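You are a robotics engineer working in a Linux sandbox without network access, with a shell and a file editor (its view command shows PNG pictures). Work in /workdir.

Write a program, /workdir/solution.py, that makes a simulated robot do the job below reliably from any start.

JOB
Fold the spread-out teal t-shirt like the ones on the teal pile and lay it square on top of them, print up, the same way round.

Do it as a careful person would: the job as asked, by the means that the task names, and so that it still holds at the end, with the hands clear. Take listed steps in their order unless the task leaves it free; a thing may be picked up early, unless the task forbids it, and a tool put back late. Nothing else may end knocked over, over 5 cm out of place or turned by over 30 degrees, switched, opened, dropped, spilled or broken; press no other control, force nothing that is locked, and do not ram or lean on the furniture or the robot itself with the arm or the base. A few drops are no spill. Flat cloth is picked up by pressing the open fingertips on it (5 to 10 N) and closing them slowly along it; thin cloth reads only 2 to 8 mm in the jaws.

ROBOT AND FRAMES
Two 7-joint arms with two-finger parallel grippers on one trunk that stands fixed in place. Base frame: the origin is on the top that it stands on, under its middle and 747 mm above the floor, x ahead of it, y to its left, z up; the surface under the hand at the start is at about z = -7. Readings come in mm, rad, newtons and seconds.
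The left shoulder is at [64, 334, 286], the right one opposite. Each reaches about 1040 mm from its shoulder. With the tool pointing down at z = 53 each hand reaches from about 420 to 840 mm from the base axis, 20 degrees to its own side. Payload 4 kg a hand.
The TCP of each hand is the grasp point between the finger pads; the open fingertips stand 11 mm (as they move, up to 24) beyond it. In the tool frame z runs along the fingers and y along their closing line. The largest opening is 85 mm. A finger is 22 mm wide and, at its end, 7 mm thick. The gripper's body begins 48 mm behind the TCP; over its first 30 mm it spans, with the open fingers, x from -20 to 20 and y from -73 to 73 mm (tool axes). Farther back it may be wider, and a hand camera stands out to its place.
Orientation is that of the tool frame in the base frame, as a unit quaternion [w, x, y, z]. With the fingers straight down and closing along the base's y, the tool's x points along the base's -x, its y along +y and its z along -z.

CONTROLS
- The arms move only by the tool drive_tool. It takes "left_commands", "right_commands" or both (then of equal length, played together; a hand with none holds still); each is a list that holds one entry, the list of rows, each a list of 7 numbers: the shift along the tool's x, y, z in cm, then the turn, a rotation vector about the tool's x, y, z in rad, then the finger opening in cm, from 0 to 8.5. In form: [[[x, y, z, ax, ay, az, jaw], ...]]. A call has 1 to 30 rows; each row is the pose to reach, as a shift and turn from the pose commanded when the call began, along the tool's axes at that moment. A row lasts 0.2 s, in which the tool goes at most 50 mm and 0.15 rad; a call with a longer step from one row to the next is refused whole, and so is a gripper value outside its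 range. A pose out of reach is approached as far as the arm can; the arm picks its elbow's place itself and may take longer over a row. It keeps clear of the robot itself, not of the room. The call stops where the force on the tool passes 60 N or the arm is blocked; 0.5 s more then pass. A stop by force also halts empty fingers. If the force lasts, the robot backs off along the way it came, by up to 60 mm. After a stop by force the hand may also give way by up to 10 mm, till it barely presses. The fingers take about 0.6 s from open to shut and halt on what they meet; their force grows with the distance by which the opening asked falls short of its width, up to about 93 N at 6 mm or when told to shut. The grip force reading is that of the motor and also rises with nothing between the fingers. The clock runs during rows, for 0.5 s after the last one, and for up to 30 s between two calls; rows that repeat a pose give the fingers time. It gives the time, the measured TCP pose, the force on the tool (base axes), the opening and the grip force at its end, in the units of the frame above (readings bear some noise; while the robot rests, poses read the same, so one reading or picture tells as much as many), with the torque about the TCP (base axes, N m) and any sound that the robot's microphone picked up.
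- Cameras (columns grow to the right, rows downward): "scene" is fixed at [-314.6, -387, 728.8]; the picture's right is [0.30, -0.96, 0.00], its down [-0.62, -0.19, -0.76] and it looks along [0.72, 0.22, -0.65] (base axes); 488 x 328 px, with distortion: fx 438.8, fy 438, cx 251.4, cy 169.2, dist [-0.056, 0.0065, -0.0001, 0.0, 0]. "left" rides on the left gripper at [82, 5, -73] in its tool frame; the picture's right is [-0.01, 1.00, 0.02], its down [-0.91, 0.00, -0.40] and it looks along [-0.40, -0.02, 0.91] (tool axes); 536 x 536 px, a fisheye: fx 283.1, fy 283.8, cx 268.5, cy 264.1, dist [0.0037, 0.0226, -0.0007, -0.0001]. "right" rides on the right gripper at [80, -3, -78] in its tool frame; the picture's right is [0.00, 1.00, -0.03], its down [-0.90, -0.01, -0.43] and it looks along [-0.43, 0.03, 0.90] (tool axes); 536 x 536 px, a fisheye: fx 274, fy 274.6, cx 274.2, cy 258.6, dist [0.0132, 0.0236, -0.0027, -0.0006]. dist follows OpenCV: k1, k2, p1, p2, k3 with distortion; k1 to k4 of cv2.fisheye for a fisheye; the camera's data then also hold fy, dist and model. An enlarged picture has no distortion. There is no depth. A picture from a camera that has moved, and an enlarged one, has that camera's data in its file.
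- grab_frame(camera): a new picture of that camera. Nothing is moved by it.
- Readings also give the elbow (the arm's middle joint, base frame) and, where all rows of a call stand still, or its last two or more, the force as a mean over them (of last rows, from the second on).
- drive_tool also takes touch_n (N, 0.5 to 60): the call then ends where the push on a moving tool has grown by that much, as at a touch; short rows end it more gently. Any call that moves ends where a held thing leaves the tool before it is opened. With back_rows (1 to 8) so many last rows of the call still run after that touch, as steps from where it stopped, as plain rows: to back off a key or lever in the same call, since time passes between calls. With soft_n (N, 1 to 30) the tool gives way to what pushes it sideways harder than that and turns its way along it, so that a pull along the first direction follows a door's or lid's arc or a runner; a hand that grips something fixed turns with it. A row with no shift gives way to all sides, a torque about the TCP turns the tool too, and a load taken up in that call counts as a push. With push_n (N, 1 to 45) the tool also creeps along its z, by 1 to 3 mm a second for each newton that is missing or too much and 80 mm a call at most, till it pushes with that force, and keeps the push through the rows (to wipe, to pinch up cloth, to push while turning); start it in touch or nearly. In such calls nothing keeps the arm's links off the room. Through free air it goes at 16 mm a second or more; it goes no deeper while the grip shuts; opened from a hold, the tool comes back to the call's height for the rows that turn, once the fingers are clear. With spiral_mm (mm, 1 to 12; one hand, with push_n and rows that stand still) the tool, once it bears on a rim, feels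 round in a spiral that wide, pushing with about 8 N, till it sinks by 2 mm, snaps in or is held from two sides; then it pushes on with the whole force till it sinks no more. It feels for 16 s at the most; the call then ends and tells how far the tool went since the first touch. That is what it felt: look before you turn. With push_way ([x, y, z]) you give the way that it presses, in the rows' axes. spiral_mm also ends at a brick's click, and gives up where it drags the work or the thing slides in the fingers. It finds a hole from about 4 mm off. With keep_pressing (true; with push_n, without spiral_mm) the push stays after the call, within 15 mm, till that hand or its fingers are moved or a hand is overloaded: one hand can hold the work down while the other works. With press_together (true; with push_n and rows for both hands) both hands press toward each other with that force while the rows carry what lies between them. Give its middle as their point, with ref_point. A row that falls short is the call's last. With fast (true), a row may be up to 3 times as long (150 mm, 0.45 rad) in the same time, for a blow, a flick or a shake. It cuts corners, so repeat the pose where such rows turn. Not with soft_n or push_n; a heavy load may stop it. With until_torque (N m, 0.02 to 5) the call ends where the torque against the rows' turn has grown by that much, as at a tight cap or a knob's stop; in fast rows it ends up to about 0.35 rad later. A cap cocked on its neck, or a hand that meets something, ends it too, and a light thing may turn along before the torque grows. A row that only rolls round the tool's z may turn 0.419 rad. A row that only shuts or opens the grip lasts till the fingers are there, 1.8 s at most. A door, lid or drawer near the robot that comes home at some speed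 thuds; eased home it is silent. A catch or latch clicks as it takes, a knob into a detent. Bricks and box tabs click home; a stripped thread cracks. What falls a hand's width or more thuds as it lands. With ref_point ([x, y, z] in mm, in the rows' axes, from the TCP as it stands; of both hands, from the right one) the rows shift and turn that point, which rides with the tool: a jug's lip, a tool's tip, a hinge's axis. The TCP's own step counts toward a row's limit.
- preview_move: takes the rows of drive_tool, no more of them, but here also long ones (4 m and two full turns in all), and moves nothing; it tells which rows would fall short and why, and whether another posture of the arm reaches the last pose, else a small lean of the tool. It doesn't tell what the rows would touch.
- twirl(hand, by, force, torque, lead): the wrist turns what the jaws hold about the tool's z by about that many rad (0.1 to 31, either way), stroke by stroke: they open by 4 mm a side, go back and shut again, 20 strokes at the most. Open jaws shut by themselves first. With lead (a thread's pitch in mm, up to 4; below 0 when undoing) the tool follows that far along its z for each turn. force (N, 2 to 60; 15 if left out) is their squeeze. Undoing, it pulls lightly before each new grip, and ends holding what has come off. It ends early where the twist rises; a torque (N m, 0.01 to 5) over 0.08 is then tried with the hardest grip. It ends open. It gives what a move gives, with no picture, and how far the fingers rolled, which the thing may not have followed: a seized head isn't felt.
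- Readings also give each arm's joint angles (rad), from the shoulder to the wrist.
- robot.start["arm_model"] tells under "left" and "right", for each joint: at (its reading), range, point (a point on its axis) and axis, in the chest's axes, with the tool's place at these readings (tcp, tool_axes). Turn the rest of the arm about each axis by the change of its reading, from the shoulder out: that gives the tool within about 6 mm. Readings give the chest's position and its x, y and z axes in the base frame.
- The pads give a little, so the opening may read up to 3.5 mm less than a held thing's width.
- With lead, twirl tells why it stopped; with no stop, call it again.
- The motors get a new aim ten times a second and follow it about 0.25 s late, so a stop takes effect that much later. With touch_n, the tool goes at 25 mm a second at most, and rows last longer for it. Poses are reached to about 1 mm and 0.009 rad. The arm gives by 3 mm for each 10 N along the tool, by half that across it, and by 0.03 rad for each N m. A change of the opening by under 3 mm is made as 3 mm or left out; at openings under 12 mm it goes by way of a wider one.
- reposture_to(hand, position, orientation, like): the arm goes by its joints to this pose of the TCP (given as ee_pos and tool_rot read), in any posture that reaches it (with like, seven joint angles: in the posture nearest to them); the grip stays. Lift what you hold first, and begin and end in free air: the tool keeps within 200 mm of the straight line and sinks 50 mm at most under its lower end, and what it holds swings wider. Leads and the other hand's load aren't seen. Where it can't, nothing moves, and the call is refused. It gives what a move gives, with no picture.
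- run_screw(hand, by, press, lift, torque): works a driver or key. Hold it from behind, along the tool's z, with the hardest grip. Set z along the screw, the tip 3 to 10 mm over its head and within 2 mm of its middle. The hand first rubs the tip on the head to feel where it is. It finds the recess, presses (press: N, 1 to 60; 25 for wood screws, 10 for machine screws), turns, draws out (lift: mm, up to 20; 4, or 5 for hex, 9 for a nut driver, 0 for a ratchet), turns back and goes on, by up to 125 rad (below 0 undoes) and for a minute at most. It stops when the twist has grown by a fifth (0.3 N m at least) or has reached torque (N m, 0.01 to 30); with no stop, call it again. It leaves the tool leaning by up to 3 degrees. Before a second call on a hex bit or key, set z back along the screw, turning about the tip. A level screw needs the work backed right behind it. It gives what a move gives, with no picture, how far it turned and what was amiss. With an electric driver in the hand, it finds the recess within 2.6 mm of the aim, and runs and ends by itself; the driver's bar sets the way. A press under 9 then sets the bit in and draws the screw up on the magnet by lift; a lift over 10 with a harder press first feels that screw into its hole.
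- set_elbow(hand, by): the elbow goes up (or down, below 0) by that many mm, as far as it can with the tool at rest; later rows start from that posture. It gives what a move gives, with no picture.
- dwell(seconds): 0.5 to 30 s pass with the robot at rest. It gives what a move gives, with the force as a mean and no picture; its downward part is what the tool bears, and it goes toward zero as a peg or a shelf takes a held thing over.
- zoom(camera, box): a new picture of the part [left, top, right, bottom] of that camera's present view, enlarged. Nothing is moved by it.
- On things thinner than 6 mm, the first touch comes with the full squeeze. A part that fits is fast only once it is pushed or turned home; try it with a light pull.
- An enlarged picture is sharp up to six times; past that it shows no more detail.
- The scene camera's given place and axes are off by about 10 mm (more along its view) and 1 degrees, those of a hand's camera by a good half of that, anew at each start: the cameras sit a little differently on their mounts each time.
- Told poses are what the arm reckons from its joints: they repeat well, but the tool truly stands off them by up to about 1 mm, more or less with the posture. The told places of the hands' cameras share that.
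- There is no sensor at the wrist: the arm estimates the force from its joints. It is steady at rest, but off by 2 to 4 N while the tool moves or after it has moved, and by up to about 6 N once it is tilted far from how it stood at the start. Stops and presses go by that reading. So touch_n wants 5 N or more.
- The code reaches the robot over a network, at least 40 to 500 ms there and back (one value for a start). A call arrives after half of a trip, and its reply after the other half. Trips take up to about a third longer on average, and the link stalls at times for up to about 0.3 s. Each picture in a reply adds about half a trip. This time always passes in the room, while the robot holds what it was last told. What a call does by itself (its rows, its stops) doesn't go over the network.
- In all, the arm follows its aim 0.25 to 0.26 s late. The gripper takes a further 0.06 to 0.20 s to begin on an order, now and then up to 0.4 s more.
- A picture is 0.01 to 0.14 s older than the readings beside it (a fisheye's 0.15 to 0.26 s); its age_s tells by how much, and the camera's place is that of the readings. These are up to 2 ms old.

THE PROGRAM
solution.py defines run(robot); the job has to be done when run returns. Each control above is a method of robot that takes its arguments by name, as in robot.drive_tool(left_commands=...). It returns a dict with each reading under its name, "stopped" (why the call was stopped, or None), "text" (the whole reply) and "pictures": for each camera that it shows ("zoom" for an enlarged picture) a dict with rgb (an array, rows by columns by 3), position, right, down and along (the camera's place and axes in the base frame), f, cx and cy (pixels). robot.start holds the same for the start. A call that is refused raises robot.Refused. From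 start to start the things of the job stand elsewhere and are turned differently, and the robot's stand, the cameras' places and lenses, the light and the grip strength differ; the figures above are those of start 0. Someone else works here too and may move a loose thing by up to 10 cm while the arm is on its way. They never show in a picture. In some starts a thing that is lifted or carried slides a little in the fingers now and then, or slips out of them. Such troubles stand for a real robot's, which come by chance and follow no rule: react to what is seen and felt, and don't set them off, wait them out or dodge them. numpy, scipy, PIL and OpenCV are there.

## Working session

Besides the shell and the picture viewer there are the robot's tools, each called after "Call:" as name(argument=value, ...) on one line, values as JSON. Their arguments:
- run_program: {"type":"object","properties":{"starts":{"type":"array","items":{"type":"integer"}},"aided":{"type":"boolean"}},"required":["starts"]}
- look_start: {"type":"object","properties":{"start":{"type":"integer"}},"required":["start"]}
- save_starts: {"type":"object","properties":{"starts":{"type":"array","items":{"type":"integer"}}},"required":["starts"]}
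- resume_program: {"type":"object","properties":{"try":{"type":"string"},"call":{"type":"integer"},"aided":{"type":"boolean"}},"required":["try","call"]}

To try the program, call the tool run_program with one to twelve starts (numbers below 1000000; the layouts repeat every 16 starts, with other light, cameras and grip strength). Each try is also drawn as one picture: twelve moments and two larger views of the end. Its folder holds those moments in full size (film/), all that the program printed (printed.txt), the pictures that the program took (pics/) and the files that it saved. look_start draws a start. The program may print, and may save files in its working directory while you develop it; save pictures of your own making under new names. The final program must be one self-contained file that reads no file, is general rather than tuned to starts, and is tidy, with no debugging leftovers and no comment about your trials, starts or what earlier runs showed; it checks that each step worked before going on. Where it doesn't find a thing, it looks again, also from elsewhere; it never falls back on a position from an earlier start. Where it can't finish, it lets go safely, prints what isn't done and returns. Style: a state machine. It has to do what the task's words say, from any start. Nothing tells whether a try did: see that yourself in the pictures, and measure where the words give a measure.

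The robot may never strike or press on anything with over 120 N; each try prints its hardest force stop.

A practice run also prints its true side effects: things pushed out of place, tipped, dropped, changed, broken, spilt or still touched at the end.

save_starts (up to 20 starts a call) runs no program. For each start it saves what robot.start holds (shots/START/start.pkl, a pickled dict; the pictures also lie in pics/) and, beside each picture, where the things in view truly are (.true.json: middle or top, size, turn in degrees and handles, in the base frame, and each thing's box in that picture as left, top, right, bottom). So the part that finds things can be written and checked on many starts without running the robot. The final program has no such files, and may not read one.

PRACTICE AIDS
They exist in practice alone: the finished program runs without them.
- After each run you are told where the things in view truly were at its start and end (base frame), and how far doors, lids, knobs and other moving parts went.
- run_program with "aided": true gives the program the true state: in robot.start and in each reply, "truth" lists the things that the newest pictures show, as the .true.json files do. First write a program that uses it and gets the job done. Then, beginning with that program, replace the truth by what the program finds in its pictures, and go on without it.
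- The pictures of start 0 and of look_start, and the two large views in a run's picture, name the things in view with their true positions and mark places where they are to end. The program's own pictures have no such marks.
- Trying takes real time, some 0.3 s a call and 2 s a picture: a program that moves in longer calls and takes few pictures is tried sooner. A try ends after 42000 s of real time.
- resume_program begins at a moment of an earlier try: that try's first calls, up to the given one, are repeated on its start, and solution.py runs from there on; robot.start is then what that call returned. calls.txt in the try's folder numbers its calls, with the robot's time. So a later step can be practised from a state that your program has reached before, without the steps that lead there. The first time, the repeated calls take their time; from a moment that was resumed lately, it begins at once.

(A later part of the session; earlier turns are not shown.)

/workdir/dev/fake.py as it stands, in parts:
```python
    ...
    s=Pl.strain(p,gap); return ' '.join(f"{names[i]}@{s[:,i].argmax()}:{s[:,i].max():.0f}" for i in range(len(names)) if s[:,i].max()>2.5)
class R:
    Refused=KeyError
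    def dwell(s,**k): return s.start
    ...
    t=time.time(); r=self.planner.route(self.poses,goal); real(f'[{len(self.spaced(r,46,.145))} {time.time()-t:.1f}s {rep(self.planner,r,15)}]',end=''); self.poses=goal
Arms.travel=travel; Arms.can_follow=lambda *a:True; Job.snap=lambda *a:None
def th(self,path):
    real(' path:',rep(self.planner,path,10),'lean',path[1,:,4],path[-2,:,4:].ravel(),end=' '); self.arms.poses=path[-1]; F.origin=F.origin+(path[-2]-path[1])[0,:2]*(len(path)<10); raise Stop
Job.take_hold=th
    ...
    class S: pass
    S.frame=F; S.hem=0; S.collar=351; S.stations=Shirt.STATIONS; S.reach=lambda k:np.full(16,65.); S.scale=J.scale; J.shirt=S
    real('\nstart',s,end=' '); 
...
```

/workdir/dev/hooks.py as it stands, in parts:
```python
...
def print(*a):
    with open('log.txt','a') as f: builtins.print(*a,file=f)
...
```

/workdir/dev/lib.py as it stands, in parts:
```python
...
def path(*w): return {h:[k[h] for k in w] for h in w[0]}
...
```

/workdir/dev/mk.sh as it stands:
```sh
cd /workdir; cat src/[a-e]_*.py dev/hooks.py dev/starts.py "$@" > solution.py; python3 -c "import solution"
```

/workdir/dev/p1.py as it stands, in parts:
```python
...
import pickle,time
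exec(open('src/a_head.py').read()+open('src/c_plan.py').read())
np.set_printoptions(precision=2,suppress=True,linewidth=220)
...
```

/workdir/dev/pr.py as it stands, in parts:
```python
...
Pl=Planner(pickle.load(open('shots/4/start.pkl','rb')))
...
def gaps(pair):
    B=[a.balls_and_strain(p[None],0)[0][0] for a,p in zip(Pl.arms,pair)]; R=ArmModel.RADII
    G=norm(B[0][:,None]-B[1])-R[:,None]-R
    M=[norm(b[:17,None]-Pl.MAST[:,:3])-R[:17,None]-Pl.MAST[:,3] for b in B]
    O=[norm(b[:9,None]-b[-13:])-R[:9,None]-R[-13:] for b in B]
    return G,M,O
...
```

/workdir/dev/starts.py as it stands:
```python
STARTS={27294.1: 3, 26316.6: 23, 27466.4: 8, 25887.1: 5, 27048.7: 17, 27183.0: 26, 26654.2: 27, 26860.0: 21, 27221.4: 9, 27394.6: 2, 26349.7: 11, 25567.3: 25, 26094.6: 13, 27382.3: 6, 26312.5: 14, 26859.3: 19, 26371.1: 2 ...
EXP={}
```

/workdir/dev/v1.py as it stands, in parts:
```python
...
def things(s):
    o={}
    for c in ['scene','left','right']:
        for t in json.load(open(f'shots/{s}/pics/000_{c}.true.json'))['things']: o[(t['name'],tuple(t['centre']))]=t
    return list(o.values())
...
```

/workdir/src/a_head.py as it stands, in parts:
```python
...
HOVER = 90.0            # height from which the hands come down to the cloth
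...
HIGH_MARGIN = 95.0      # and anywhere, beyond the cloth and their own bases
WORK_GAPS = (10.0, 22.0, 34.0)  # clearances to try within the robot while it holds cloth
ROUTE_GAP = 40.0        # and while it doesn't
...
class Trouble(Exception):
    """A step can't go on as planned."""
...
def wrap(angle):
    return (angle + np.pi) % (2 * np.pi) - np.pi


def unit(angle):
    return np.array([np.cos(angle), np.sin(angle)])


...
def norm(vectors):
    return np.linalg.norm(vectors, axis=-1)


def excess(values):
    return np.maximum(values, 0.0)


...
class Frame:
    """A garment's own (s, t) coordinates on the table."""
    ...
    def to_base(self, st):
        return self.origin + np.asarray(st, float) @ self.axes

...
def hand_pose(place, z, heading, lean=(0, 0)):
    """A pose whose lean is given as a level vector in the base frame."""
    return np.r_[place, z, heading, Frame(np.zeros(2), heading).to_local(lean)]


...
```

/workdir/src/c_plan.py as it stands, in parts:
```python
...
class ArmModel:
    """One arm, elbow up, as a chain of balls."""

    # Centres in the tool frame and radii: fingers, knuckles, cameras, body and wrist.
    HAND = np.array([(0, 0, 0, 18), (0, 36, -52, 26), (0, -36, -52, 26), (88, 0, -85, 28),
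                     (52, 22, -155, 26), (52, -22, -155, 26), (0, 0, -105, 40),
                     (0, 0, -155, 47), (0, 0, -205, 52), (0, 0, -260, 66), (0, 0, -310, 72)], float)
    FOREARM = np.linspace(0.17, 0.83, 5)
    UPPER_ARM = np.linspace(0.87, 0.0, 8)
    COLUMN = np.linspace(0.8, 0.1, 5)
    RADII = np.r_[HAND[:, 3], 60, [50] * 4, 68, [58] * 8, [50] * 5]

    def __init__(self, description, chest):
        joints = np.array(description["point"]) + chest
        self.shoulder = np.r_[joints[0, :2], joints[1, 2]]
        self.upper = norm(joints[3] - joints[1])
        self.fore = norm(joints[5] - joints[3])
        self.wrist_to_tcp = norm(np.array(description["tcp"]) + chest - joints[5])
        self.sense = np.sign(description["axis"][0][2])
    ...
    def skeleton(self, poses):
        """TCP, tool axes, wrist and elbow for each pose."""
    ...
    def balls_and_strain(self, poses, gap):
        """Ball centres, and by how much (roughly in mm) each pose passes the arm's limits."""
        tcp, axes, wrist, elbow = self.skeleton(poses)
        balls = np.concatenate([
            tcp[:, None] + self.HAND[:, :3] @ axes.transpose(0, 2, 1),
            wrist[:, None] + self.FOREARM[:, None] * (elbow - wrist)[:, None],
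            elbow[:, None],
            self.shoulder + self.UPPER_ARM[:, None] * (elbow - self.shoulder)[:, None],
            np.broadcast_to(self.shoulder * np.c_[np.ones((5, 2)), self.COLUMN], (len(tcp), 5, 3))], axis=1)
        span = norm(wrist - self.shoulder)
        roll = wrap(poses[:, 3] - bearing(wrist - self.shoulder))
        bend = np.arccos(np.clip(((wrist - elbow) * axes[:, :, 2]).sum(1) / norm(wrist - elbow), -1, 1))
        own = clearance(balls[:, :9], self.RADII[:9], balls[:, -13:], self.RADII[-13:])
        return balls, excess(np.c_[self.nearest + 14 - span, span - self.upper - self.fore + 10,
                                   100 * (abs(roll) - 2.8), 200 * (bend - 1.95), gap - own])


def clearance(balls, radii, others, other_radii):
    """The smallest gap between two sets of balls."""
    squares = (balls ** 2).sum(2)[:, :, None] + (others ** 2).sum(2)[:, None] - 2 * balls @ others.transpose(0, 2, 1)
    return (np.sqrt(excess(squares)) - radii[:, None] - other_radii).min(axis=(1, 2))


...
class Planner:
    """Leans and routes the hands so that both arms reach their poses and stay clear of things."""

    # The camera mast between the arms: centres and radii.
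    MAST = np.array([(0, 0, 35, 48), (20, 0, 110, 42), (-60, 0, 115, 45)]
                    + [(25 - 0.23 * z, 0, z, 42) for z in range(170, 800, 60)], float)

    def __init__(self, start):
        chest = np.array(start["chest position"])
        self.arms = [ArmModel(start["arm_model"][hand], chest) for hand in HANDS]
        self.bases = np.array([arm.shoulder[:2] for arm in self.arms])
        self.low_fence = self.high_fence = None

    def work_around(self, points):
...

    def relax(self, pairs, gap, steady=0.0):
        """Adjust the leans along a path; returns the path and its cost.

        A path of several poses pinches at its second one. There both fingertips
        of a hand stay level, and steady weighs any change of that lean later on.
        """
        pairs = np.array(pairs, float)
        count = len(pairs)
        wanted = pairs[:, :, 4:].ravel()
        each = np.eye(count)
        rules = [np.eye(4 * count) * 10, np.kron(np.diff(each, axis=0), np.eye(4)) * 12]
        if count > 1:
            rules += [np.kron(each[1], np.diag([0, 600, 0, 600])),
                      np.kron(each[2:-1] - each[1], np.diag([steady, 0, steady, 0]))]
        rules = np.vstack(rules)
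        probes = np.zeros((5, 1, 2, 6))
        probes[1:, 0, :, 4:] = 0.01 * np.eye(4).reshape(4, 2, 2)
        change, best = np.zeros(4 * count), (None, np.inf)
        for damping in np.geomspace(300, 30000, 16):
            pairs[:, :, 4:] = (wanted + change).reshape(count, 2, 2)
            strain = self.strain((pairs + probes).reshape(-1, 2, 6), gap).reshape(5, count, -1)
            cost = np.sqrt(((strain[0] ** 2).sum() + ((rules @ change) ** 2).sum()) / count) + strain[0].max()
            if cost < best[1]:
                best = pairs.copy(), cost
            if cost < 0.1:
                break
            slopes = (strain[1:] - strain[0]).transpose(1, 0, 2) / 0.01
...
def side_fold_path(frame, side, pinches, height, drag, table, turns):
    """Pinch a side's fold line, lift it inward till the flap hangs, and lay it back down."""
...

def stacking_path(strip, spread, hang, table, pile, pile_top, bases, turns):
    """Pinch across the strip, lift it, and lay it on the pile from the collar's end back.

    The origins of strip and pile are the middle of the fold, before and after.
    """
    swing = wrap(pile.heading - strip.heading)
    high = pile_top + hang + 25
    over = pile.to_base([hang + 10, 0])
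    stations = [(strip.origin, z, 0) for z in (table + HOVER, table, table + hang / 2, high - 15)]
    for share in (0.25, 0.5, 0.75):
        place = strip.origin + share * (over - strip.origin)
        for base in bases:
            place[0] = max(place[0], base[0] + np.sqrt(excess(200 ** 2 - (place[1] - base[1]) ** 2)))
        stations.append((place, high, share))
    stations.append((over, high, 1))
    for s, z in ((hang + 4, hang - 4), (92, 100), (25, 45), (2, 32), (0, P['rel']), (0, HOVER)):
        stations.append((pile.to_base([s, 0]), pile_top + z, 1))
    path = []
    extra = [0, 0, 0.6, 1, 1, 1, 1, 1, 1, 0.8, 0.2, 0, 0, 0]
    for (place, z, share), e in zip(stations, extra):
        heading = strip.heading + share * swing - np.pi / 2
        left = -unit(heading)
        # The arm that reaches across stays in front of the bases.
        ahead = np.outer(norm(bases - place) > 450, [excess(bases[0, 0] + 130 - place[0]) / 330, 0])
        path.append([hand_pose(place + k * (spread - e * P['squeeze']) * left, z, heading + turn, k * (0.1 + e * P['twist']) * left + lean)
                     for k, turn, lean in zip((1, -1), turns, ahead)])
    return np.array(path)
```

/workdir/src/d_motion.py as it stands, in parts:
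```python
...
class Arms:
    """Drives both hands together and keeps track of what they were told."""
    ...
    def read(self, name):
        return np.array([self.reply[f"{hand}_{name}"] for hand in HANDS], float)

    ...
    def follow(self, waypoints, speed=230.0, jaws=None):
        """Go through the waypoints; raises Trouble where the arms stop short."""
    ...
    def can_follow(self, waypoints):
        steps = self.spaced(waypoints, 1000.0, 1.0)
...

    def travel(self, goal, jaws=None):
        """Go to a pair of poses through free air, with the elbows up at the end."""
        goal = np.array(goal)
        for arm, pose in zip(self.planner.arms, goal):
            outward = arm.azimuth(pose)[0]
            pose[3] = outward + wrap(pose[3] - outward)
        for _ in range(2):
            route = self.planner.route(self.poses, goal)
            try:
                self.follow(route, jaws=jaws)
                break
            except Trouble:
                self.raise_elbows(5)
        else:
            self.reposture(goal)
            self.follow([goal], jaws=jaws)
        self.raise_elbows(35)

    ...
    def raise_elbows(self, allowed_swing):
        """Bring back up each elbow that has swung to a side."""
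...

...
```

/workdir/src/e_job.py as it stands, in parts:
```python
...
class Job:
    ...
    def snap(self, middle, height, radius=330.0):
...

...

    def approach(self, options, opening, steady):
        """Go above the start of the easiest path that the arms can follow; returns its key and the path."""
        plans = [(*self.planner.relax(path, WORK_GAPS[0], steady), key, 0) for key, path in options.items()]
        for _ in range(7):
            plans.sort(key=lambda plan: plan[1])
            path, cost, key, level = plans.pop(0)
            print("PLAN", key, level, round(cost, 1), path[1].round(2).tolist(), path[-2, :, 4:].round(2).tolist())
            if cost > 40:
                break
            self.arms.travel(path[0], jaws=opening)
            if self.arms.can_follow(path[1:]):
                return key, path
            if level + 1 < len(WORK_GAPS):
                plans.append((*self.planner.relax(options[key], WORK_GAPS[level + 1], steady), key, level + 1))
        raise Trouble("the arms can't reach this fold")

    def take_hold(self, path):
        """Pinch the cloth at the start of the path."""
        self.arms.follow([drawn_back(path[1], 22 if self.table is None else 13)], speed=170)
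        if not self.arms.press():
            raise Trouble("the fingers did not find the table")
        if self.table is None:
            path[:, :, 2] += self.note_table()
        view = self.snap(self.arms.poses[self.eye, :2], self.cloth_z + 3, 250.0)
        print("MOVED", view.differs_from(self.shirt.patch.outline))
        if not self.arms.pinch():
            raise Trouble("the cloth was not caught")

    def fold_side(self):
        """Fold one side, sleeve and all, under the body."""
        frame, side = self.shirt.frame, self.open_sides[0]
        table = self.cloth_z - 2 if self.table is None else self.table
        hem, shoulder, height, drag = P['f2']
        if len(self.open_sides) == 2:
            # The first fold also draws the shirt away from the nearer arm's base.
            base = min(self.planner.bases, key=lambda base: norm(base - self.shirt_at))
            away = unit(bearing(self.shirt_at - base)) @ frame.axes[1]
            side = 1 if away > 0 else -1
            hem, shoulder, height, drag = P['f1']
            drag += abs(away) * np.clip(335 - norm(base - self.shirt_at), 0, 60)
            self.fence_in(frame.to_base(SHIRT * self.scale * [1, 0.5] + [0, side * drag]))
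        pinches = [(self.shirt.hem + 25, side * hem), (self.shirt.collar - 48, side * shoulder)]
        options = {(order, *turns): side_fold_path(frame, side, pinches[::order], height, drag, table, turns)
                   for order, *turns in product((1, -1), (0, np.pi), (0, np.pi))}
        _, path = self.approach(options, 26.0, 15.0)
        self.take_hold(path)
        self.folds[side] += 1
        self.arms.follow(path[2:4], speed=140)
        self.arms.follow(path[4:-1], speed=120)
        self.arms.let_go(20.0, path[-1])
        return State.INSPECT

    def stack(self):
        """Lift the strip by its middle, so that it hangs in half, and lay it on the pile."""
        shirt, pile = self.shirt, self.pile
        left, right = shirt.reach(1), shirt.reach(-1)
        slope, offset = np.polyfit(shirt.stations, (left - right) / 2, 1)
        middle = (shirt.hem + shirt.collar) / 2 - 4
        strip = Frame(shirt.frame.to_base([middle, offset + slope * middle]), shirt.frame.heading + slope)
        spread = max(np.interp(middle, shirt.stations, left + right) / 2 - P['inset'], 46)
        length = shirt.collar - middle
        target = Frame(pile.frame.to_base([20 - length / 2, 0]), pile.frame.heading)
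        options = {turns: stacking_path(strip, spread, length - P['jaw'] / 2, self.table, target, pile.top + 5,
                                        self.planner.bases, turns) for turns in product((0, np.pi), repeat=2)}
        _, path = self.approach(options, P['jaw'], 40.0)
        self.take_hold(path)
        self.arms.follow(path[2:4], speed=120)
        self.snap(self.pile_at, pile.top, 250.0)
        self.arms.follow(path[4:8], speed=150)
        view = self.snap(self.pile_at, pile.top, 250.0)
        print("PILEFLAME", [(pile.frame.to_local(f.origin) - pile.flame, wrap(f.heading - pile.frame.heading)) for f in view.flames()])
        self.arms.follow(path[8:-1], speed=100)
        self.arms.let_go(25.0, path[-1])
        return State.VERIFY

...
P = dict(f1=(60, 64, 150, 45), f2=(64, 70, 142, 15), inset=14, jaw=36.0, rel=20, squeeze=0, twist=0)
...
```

```bash
cd /workdir && sed -i "s/'body' in/'robot' in/g; s/G\[:,-6:\].min()<12/G[:,-6:].min()<22/" dev/pr2.py && python3 dev/pr2.py | cut -c1-170 | sed '/layout 10 ok/,$d'
```

```text
ok rows
   [0 0] -40 [ 0.63  0.63  0.1  -0.15] col [ 56  19  55 101  60  93  20  27  43  52  78]
   [0 0] -40 [0.72 0.67 0.54 0.15] col [ 55  20  55 104  69 101  24  33  54  69  94]
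   [0 0] -40 [ 0.52  0.56  0.19 -0.21] col [ 57  20  55 101  50  86  17  19  26  33  58]
   [0 0] -40 [ 0.72  0.66 -0.37  0.07] col [ 56  21  56 104  69 101  25  33  54  69  94]
   [0. 3.] -40 [ 0.76  0.67 -0.44  0.02] col [ 55  21  56 106  73 104  27  36  58  75 101]
   [0 0] -40 [ 0.74  0.68 -0.27 -0.01] col [ 55  20  55 104  70 101  25  34  55  71  97]
stop places
   [0 0] -40 [0.44 0.61] 13.0 col [59 17 58 95 40 78 16 14 18 26 53] end 5.0
   [0 0] -40 [0.5  0.67] 14.0 col [58 16 57 94 43 83 16 18 28 37 63] end 6.0
   [0 0] -40 [0.37 0.79] 31.0 col [61 11 59 79 24 66 10  9 18 29 57] end -12.0
   [0 0] -68 [0.49 0.55] 41.0 col [ 58  21  57 101  49  86  18  18  24  30  55] end -11.0
   [0 0] -40 [0.39 0.58] 16.0 col [59 18 60 95 37 74 16 12 12 20 47] end -0.0
   [0. 3.] -40 [0.65 0.74] 13.0 col [ 58  17  57 100  61  95  21  30  49  63  89] end 13.0
   [0. 3.] -40 [0.44 0.79] 29.0 col [60 12 59 84 33 75 13 16 28 38 66] end -7.0
   [0. 3.] -40 [0.39 0.68] 24.0 col [60 15 60 88 31 70 14 11 15 24 52] end -6.0
   [0. 3.] -68 [0.59 0.66] 45.0 col [ 58  19  57 100  56  91  20  27  41  49  75] end -9.0
   [0. 3.] -68 [0.63 0.72] 49.0 col [59 18 57 99 59 94 21 29 46 58 84] end -13.0
   [0. 3.] -68 [0.69 0.63] 35.0 col [ 55  21  57 105  68 101  25  32  51  63  88] end 0.0
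   [0. 3.] -40 [0.55 0.84] 27.0 col [60 13 58 88 45 84 16 25 41 54 82] end -1.0
   [0. 3.] -68 [0.68 0.79] 53.0 col [59 18 57 99 63 98 23 31 53 70 96] end -16.0
   [3. 0.] -40 [0.54 0.72] 27.0 col [62 64 19 -8 55 21 25 30 43 54 81] end -23.0
   [0 0] -68 [0.65 0.64] 37.0 col [ 55  19  56 101  62  96  21  28  45  56  81] end -3.0
   [0 0] -68 [0.73 0.63] 31.0 col [ 54  20  54 105  70 101  25  33  53  68  92] end 3.0
   [0 0] -68 [0.62 0.68] 42.0 col [57 19 56 99 59 93 20 27 43 54 79] end -8.0
   [0 0] -68 [0.72 0.76] 46.0 col [ 57  18  56 100  66  99  23  32  54  72  98] end -11.0
layout 10: right meets body with own gap>10
   [3. 3.] -68 [ 0.52  0.57 -0.35  0.02] 2 43.0 [31. 19. 16. 26. 41. 51.] [248. 229.]  from here; it does with the tool turned
   [3. 0.] -40 [ 0.68  0.37 -0.26  0.26] 2 10.0 [  2. -19. -27. -18.  -8.  12.] [293. 256.] t's body; short by 155.0 mm and 0.0 rad;
   [3. 0.] -68 [ 0.42  0.19 -0.24  0.19] 2 19.0 [ -2. -28. -31. -23.   2.  25.] [283. 242.] t's body; short by 185.0 mm and 0.0 rad;
   [3. 0.] -68 [ 0.05  0.5  -0.34  0.16] 2 20.0 [-14. -36. -30. -19.   8.  34.] [271. 253.] t's body; short by 206.0 mm and 0.0 rad;
   [3. 0.] -40 [ 0.69  0.49 -0.35  0.18] 2 21.0 [-13. -33. -35. -25. -10.  13.] [273. 249.] t's body; short by 167.0 mm and 0.0 rad;
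   [0 0] -40 [ 0.02  0.69 -0.28  0.17] 2 31.0 [ -7. -29. -36. -29. -16.   7.] [277. 240.] t's body; short by 154.0 mm and 0.0 rad;
   [0 0] -40 [ 0.48  0.47 -0.2   0.34] 2 7.0 [ 13.  -6. -17. -13.  -3.  13.] [310. 266.] t's body; short by 123.0 mm and 0.0 rad;
   [0 0] -68 [ 0.08  0.46 -0.27  0.2 ] 2 12.0 [ -3. -28. -29. -20.   5.  28.] [283. 248.] t's body; short by 189.0 mm and 0.0 rad;
   [0 0] -40 [ 0.66  0.27 -0.34  0.19] 2 18.0 [-12. -31. -34. -24.  -9.  14.] [276. 251.] t's body; short by 164.0 mm and 0.0 rad;
   [3. 3.] -68 [ 0.65  0.32 -0.45  0.04] 2 39.0 [28. 20. 23. 37. 44. 56.] [244. 251.] t's body; short by 184.0 mm and 0.0 rad;
   [3. 3.] 20 [ 0.51  0.41 -0.45  0.03] 2 77.0 [27. 22. 19. 19. 22. 25.] [243. 230.]  from here; it does with the tool turned
```

```bash
cd /workdir && cat > dev/pr3.py <<'E'
import sys; sys.path.insert(0,'dev')
from pr import *
PF=Frame(np.array([110.,-519]),np.radians(-8)); f,l=PF.axes
a=Pl.arms[0]; R=ArmModel.RADII
col=Pl.arms[1].balls_and_strain(np.array([[20,-570,60,-1.7,0,0.]]),0)[0][:,-6:]
for t in (40,48,56):
  for z in (58,75):
    for dh in (-.4,0,.4):
      g=np.array(list(product(np.arange(-70,0,2.),np.arange(0,1.25,.05),np.arange(0.2,1.1,.025))))
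      poses=np.c_[PF.to_base(np.c_[g[:,0],0*g[:,0]+t]),0*g[:,0]+z,0*g[:,0]+PF.heading-np.pi/2+dh,-g[:,2],g[:,1]]
      b,_=a.balls_and_strain(poses,0); gap=clearance(b[:,:11],R[:11],col,R[-6:]); sp=norm(a.skeleton(poses)[2]-a.shoulder)
      out=[]
      for mt in (.5,.7,.9,1.2):
        ok=(gap>19)&(sp<736)&(g[:,1]<=mt+.001); i=np.where(ok,g[:,0],99).argmin(); out.append(g[i])
      print(t,z,dh,*out)
E
python3 dev/pr3.py; python3 - <<'E'
import sys;sys.path.insert(0,'/workdir/dev')
import io,contextlib,os
os.chdir('/workdir')
with contextlib.redirect_stdout(io.StringIO()): from v1 import things
for s in range(16):
    T=things(s); pl=sorted([t for t in T if t['name'].startswith('folded')],key=lambda t:-t['centre'][2])[0]; print(s,pl['centre'],pl['yaw']+90,pl.get('size'))
E
```

```text
40 58 -0.4 [-70.     0.35   0.5 ] [-70.     0.35   0.5 ] [-70.     0.35   0.5 ] [-70.     0.35   0.5 ]
40 58 0 [-70.     0.5    0.32] [-70.     0.5    0.32] [-70.     0.5    0.32] [-70.     0.5    0.32]
40 58 0.4 [-38.    0.5   0.2] [-68.    0.7   0.2] [-70.     0.75   0.2 ] [-70.     0.75   0.2 ]
40 75 -0.4 [-70.     0.35   0.5 ] [-70.     0.35   0.5 ] [-70.     0.35   0.5 ] [-70.     0.35   0.5 ]
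40 75 0 [-70.     0.5    0.32] [-70.     0.5    0.32] [-70.     0.5    0.32] [-70.     0.5    0.32]
40 75 0.4 [-42.    0.5   0.2] [-70.    0.7   0.2] [-70.    0.7   0.2] [-70.    0.7   0.2]
48 58 -0.4 [-70.     0.35   0.47] [-70.     0.35   0.47] [-70.     0.35   0.47] [-70.     0.35   0.47]
48 58 0 [-70.    0.5   0.3] [-70.    0.5   0.3] [-70.    0.5   0.3] [-70.    0.5   0.3]
48 58 0.4 [-36.    0.5   0.2] [-64.    0.7   0.2] [-70.    0.8   0.2] [-70.    0.8   0.2]
48 75 -0.4 [-70.     0.35   0.47] [-70.     0.35   0.47] [-70.     0.35   0.47] [-70.     0.35   0.47]
48 75 0 [-70.    0.5   0.3] [-70.    0.5   0.3] [-70.    0.5   0.3] [-70.    0.5   0.3]
48 75 0.4 [-38.    0.5   0.2] [-64.    0.7   0.2] [-70.    0.8   0.2] [-70.    0.8   0.2]
56 58 -0.4 [-50.     0.5    0.57] [-58.    0.7   0.7] [-70.     0.9    0.77] [-70.     0.9    0.77]
56 58 0 [-70.     0.5    0.28] [-70.     0.5    0.28] [-70.     0.5    0.28] [-70.     0.5    0.28]
56 58 0.4 [-34.    0.5   0.2] [-60.    0.7   0.2] [-66.    0.9   0.2] [-70.    1.    0.2]
56 75 -0.4 [-58.     0.35   0.45] [-62.     0.7    0.67] [-68.     0.85   0.75] [-70.     0.95   0.8 ]
56 75 0 [-68.     0.5    0.28] [-70.     0.55   0.3 ] [-70.     0.55   0.3 ] [-70.     0.55   0.3 ]
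56 75 0.4 [-34.    0.5   0.2] [-56.    0.7   0.2] [-70.    0.9   0.2] [-70.    0.9   0.2]
0 [221.0, -523.0, 23.0] 7.0 [163.0, 178.0, 20.0]
1 [384.0, -491.0, 22.0] 32.0 [163.0, 178.0, 20.0]
2 [204.0, -535.0, 30.0] 6.0 [163.0, 178.0, 20.0]
3 [264.0, -435.0, 23.0] 11.0 [163.0, 178.0, 20.0]
4 [110.0, -519.0, 28.0] -8.0 [163.0, 178.0, 20.0]
5 [417.0, -434.0, 30.0] 41.0 [163.0, 178.0, 20.0]
6 [225.0, -512.0, 28.0] 7.0 [163.0, 178.0, 20.0]
7 [203.0, -534.0, 25.0] 6.0 [163.0, 178.0, 20.0]
8 [276.0, -506.0, 30.0] 15.0 [163.0, 178.0, 20.0]
9 [335.0, -471.0, 22.0] 36.0 [163.0, 178.0, 20.0]
10 [100.0, -168.0, 25.0] -12.0 [163.0, 178.0, 20.0]
11 [266.0, -409.0, 30.0] 15.0 [163.0, 178.0, 20.0]
12 [414.0, -492.0, 24.0] 35.0 [163.0, 178.0, 20.0]
13 [241.0, -472.0, 23.0] 6.0 [163.0, 178.0, 20.0]
14 [390.0, -467.0, 21.0] 34.0 [163.0, 178.0, 20.0]
15 [249.0, -488.0, 26.0] 12.0 [163.0, 178.0, 20.0]
```

```bash
cd /workdir && cat > dev/pr4.py <<'E'
import sys; sys.path.insert(0,'dev')
from pr import *
ok=[p for d in D if not d[5] for p in np.linspace(d[4][-2],d[4][-1],4)]
GG=[gaps(p) for p in ok]
G=np.array([g[0] for g in GG]); O=np.array([g[2][1] for g in GG])
print('left hand balls vs right arm (min ok gap)'); print(np.minimum(G.min(0),99)[:17].astype(int))
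print('own'); print(np.minimum(O.min(0),99).astype(int))
print('mast',np.array([g[1][0] for g in GG]).min(0)[:11,:8].astype(int),np.array([g[1][1] for g in GG]).min(0)[:11,:8].astype(int),sep='\n')
E
python3 dev/pr4.py
```

```text
left hand balls vs right arm (min ok gap)
[[ 62  41  42 -20  60  61  39  65  99  99  99  99  99  99  99  99  99  99  99  99  99  99  99  99  99  95  76  57  55  72]
 [ 73  33  25 -22   2  -5 -10   0  31  65  99  99  99  99  99  99  99  99  99  99  99  99  83  64  48  24  17  19  42  78]
 [ 72  18  22 -22  -5  -1 -11  -2  30  65  99  99  99  99  99  99  99  99  99  99  99  99  87  68  48  26  23  43  55  73]
 [ 51 -12 -13 -16 -12 -12 -15 -15   1  29  68  88  99  99  99  99  99  99  99  99  83  53  39  45  47  28  19  22  43  77]
 [ 99  65  62  41  37  18  30  -3  -9   8  34  60  90  99  99  99  99  99  99  81  56  38  15   2   1  31  60  89  99  99]
 [ 99  57  67  50  18  44  38   5  -3   3  35  49  74  98  99  99  99  99  99  68  45  41  48  21   0   4  25  61  99  99]
 [ 91  26  29 -17 -15 -15   3  -4  14  33  65  94  99  99  99  99  99  99  99  99  99  88  62  38  17  14  17  26  48  82]
 [ 99  55  56   9   0   2  22  -3  -4   2  23  50  68  89  99  99  99  99  99  85  70  51  28   4  -7   8  24  45  72  99]
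 [ 99  93  93  45  23  31  56  19   2  -7  -4  16  25  40  69  99  99  96  69  52  46  21   4  -9  -7  25  49  76  99  99]
 [ 99  99  99  81  54  61  90  49  19  -6 -21 -10 -18 -16   9  42  60  37  19  18   9   0  -9 -10   7  51  78  99  99  99]
 [ 99  99  99  99  92  93  99  87  51  15 -10 -13 -28 -46 -32  -2  11  -2  -6  -3   0  -4  -2  13  39  87  99  99  99  99]
 [ 99  99  99  99  99  99  99  91  48   2 -16  12  27  10  14  37  45  41  39  36  25  16  26  52  76  99  99  99  99  99]
 [ 99  99  99  99  99  99  99  99  60   6 -22  15  36  51  51  63  72  61  57  68  55  53  67  91  99  99  99  99  99  99]
 [ 99  99  99  99  99  99  99  99  56   9 -32  13  34  55  71  70  66  70  79  97  86  88  98  99  99  99  99  99  99  99]
 [ 99  99  99  99  99  99  99  99  65  11 -24  24  37  53  64  81  75  92  99  99  99  99  99  99  99  99  99  99  99  99]
 [ 99  99  99  99  99  99  99  99  89  33  -8  33  41  53  65  66  65  96  99  99  99  99  99  99  99  99  99  99  99  99]
 [ 99  99  99  99  99  99  99  99  99  50   8  41  37  38  51  49  32  71  99  99  99  99  99  99  99  99  99  99  99  99]]
own
[[ 99  99  99  99  99  99  99  82  62  47  47  49  64]
 [ 99  99  99  99  99  90  64  40  31  39  49  48  60]
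 [ 99  99  99  99  99  90  60  35  24  32  45  56  65]
 [ 99  99  99  95  55  22  -6 -17 -13 -16 -14  10  50]
 [ 99  99  99  98  66  32   6   7  37  42  64  94  99]
 [ 99  99  99  92  60  39  34  33  47  52  65  87  99]
 [ 99  99  99  99  98  60  32  19  33  42  45  60  88]
 [ 99  99  99  99  65  35  19  22  51  55  64  87  99]
 [ 99  99  99  77  46  27  26  43  74  77  94  99  99]]
mast
[[ 41  37  79  81 125 176 225 276]
 [ 26 -15  18  11  55 106 154 205]
 [ 23 -18  17  11  54 106 154 205]
 [ 16 -14  49  -3  33  86 137 175]
 [ 95  32  77  17  -4  23  72 122]
 [ 79  13  52   0 -13  22  75 129]
 [ 54 -12  36 -13  20  63 112 166]
 [ 83  12  49 -17 -12  22  63 114]
 [120  49  76   8 -14   0  22  67]
 [156  86 105  41   3  -9 -14  14]
 [196 128 143  81  39  10 -15 -14]]
[[134 136 151 158 188 227 266 311]
 [104  92  95  98 123 159 197 242]
 [107  93  98  99 122 159 197 242]
 [ 37  13  35  28  59 101 144 190]
 [104  47  68  37  30  56 100 141]
 [ 88  28  41  12  28  56  94 139]
 [102  65  84  61  79 112 146 188]
 [111  57  76  35  37  66  95 134]
 [131  67  84  29  10  25  48  84]
 [153  84  98  36  -2 -12  -2  22]
 [185 114 123  62  14 -16 -25 -22]]
```

```bash
cd /workdir && grep -h PILEFLAME runs/015*/log.txt; grep -h MOVED runs/015*/log.txt | sort | uniq -c
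python3 - <<'E'
import re
p='src/c_plan.py'; s=open(p).read()
s=s.replace("(88, 0, -85, 28)","(88, 0, -85, 22)").replace("[58] * 8, [50] * 5]","[58] * 8, [60] * 5]")
s=s.replace("span - self.upper - self.fore + 10,","span - self.upper - self.fore + 3,")
s=s.replace("""[(0, 0, 35, 48), (20, 0, 110, 42), (-60, 0, 115, 45)]
                    + [(25 - 0.23 * z, 0, z, 42)""","""[(0, 0, 35, 48), (20, 0, 110, 36), (-60, 0, 115, 45)]
                    + [(25 - 0.23 * z, 0, z, 36)""")
s=s.replace('''    def relax(self, pairs, gap, steady=0.0):
        """Adjust the leans along a path; returns the path and its cost.

        A path of several poses pinches at its second one. There both fingertips
        of a hand stay level, and steady weighs any change of that lean later on.
        """''','''    def relax(self, pairs, gap, steady=0.0, tilts=(0.0, 0.0)):
        """Adjust the leans along a path; returns the path and its cost.

        A path of several poses pinches at its second one. There both fingertips
        of a hand stay level, and steady weighs any change of that lean later on.
        The search begins with the hands taking on the given tilts along the way.
        """''')
s=s.replace("""        change, best = np.zeros(4 * count), (None, np.inf)
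""","""        change = np.kron(np.clip(np.linspace(-0.4, 2.4, count), 0, 1), [0, tilts[0], 0, tilts[1]])
        best = None, np.inf
""")
s=s[:s.index("def stacking_path")]+'''def stacking_path(strip, spread, hang, table, pile, pile_top, bases, turns):
    """Pinch across the strip, lift it, and lay it on the pile from the collar's end back.

    The origins of strip and pile are the middle of the fold, before and after.
    While the strip hangs, the hands turn its edges inward, so that they don't unroll.
    """
    high = pile_top + hang + 25
    over = pile.to_base([hang + 4, 0])
    # Each station: place, height, share of the way to the pile, and share of the inward turn.
    stations = [(strip.origin, z, 0, tuck) for z, tuck in
                ((table + HOVER, 0), (table, 0), (table + hang / 2, 0.6), (high - 15, 1))]
    for share in np.linspace(0, 1, 7)[1:-1]:
        place = strip.origin + share * (over - strip.origin)
        for base in bases:
            place[0] = max(place[0], base[0] + np.sqrt(excess(200 ** 2 - (place[1] - base[1]) ** 2)))
        stations.append((place, high, share, 1))
    stations.append((over, high, 1, 1))
    for s, z, tuck in ((hang - 2, hang - 6, 1), (122, 126, 0.9), (92, 100, 0.8), (58, 72, 0.5),
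                       (25, 45, 0.2), (2, 32, 0), (0, 20, 0), (15, HOVER - 10, 0)):
        stations.append((pile.to_base([s, 0]), pile_top + z, 1, tuck))
    path = []
    for place, z, share, tuck in stations:
        heading = strip.heading + share * wrap(pile.heading - strip.heading) - np.pi / 2
        path.append([hand_pose(place + (spread - tuck * P['squeeze']) * outward, z, heading + turn,
                               (0.1 + tuck * P['twist']) * outward)
                     for outward, turn in zip((-unit(heading), unit(heading)), turns)])
    return np.array(path)
'''
open(p,'w').write(s)
p='src/a_head.py'; s=open(p).read()
s=s.replace("(10.0, 22.0, 34.0)","(10.0, 18.0, 30.0)"); open(p,'w').write(s)
p='src/e_job.py'; s=open(p).read()
a=s.index("    def approach"); b=s.index("    def take_hold")
s=s[:a]+'''    def plans(self, sketches, steady):
        """Paths that the arms may be able to follow, the easiest first."""
        def plan(sketch, tilts, level):
            return *self.planner.relax(sketch, WORK_GAPS[level], steady, tilts), sketch, tilts, level

        queue = []
        for tilts in product((0.0, 0.5, -0.5), repeat=2):
            if all(cost > 5 for _, cost, *_ in queue):
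                queue += [plan(sketch, tilts, 0) for sketch in sketches]
        offered = []
        while queue and len(offered) < 8:
            queue.sort(key=lambda entry: entry[1])
            path, cost, sketch, tilts, level = queue.pop(0)
            if cost < 40 and all(abs(path - other).max() > 0.03 for other in offered):
                print("PLAN", tilts, level, round(cost, 1), path[1].round(2).tolist(), path[-2, :, 4:].round(2).tolist())
                offered.append(path)
                yield path
                if level + 1 < len(WORK_GAPS):
                    queue.append(plan(sketch, tilts, level + 1))

    def approach(self, sketches, opening, steady):
        """Go above the start of the easiest path that the arms can follow, and return that path."""
        for path in self.plans(sketches, steady):
            self.arms.travel(path[0], jaws=opening)
            self.arms.raise_elbows(35)
            if self.arms.can_follow(path[1:]):
                return path
        raise Trouble("the arms can't reach this fold")

'''+s[b:]
s=s.replace('''        options = {(order, *turns): side_fold_path(frame, side, pinches[::order], height, drag, table, turns)
                   for order, *turns in product((1, -1), (0, np.pi), (0, np.pi))}
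        _, path = self.approach(options, 26.0, 15.0)''','''        path = self.approach([side_fold_path(frame, side, pinches[::order], height, drag, table, turns)
                              for order, *turns in product((1, -1), (0, np.pi), (0, np.pi))], 26.0, 15.0)''')
s=s.replace("(shirt.hem + shirt.collar) / 2 - 4","(shirt.hem + shirt.collar) / 2 + 2")
s=s.replace("[20 - length / 2, 0]","[pile.size[0] / 2 + 23 - length, 0]")
s=s.replace('''        options = {turns: stacking_path(strip, spread, length - P['jaw'] / 2, self.table, target, pile.top + 5,
                                        self.planner.bases, turns) for turns in product((0, np.pi), repeat=2)}
        _, path = self.approach(options, P['jaw'], 40.0)''','''        path = self.approach([stacking_path(strip, spread, length + 4 - P['jaw'] / 2, self.table, target, pile.top + 5,
                                            self.planner.bases, turns)
                              for turns in product((0, np.pi), repeat=2)], P['jaw'], 40.0)''')
s=s.replace('''        self.arms.follow(path[2:4], speed=120)
        self.snap(self.pile_at, pile.top, 250.0)
        self.arms.follow(path[4:8], speed=150)''','''        self.arms.follow(path[2:10], speed=140)''').replace("path[8:-1]","path[10:-1]")
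open(p,'w').write(s)
p='src/d_motion.py'; s=open(p).read()
s=s.replace("self.raise_elbows(35)","self.raise_elbows(90)"); open(p,'w').write(s)
s=open('dev/fake.py').read().replace("Arms.travel=travel;","Arms.travel=travel; Arms.raise_elbows=lambda *a:0;").replace("np.full(16,65.)","np.full(16,70.)").replace("class R:","P.update(jaw=44.,twist=.2,squeeze=4)\nclass R:")
s=s.replace("path[-2,:,4:].ravel()","path[len(path)//2,:,4:].ravel(),path[-2,:,4:].ravel()")
open('dev/fake.py','w').write(s)
E
time python3 dev/fake.py 4 10 2 12 | cut -c1-250
```

```text
PILEFLAME [(array([-1.348, -1.859]), np.float64(0.029049747473933074))]
PILEFLAME [(array([-1.235,  1.928]), np.float64(0.014285629880496753))]
PILEFLAME [(array([ 1.127, -1.657]), np.float64(-0.007843998595702839))]
PILEFLAME [(array([-1.59 ,  3.772]), np.float64(0.011295108527108244))]
PILEFLAME [(array([-2.39 ,  0.534]), np.float64(0.02241203618190646))]
PILEFLAME [(array([-0.509,  0.097]), np.float64(-0.01171028564287857))]
PILEFLAME [(array([-0.972,  0.345]), np.float64(0.02357375349166624))]
PILEFLAME [(array([-1.246,  2.575]), np.float64(0.012337176041491205))]
PILEFLAME [(array([-1.408,  2.804]), np.float64(0.02177101830139616))]
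PILEFLAME [(array([-1.822,  2.225]), np.float64(0.012812771466454098))]
     34 MOVED False

start 4 [25 0.1s Lfence@0:76 Rfence@0:144 Rastray@0:44][18 0.0s ][18 0.0s ]
  plan [0. 0.] 0.5 [30 0.0s ] path:  lean [-0.01  0.  ] [-0.01  0.09  0.    0.09] [-0.03  0.15  0.    0.15] [30 0.1s ]
  plan [0. 0.] 0.0 [18 0.0s ] path:  lean [0. 0.] [ 0.  -0.1  0.  -0.1] [ 0.  -0.2  0.  -0.2] [18 0.0s ]
  plan [0.5 0. ] 4.9 [24 0.0s arms@17:5] path:  lean [-0.28  0.1 ] [-0.5   0.19  0.26  0.  ] [-0.27  0.45  0.1  -0.  ] [33 0.0s ]

start 10 [30 0.0s Lfence@0:47][18 0.0s ][18 0.0s ]
  plan [0. 0.] 4.2 [36 0.0s ] path:  lean [0.37 0.  ] [ 0.28 -0.24 -0.   -0.1 ] [ 0.21 -0.22 -0.   -0.2 ] [18 0.1s ]
  plan [ 0.  -0.5] 3.4 [30 0.1s arms@17:5] path:  lean [-0.05  0.27] [-0.03  0.1   0.16 -0.11] [-0.03  0.21  0.16 -0.15] [24 0.0s ]
  plan [0. 0.] 9.4 [24 0.0s arms@17:5] path: arms@15:3 lean [0.45 0.12] [ 0.62 -0.   -0.1  -0.03] [ 0.51 -0.38  0.14  0.39] [42 0.1s Rfence@7:3]

start 2 [24 0.0s Rfence@0:60][18 0.0s ][18 0.0s ]
  plan [0. 0.] 0.4 [18 0.0s ] path:  lean [-0. -0.] [-0.    0.1  -0.    0.09] [ 0.    0.15 -0.02  0.16] [24 0.1s ]
  plan [0. 0.] 0.0 [24 0.0s ] path:  lean [0. 0.] [-0.  -0.1 -0.  -0.1] [-0.  -0.2 -0.  -0.2] [24 0.0s ]
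  plan [0. 0.] 4.4 [18 0.0s arms@17:5] path:  lean [-0.27  0.11] [-0.45  0.    0.26 -0.  ] [-0.29  0.26  0.11 -0.08] [18 0.0s ]

start 12 [18 0.1s Lfence@0:82 Lastray@0:3][18 0.0s ][18 0.0s ]
  plan [0. 0.] 2.8 [36 0.0s ] path:  lean [0.  0.3] [ 0.   -0.1   0.22 -0.21] [ 0.   -0.2   0.14 -0.2 ] [18 0.0s ]
  plan [0. 0.] 1.3 [36 0.0s ] path:  lean [ 0.   -0.12] [ 0.   -0.1  -0.07  0.14] [ 0.   -0.2  -0.04  0.2 ] [36 0.2s Rroll@7:3]
  plan [0. 0.] 3.3 [36 0.0s arms@17:5] path:  lean [-0.3   0.09] [-0.47 -0.    0.26  0.  ] [-0.36  0.19  0.09  0.03] [18 0.0s ]
real	0m5.572s
user	0m7.774s
sys	0m0.179s
```

```bash
cd /workdir && cat > dev/x.py <<'E'
P.update(f1=(66,68,148,45),f2=(69,73,140,15))
A_=dict(jaw=44.,twist=.15,squeeze=6); B_=dict(jaw=44.,twist=.25); C_=dict(jaw=38.,twist=.25,squeeze=8)
EXP={16:A_,17:A_,20:A_,25:A_,18:B_,26:B_,28:B_,31:B_,19:C_,21:C_,23:C_,24:C_}
E
sh dev/mk.sh dev/x.py
```

```text
(no output)
```

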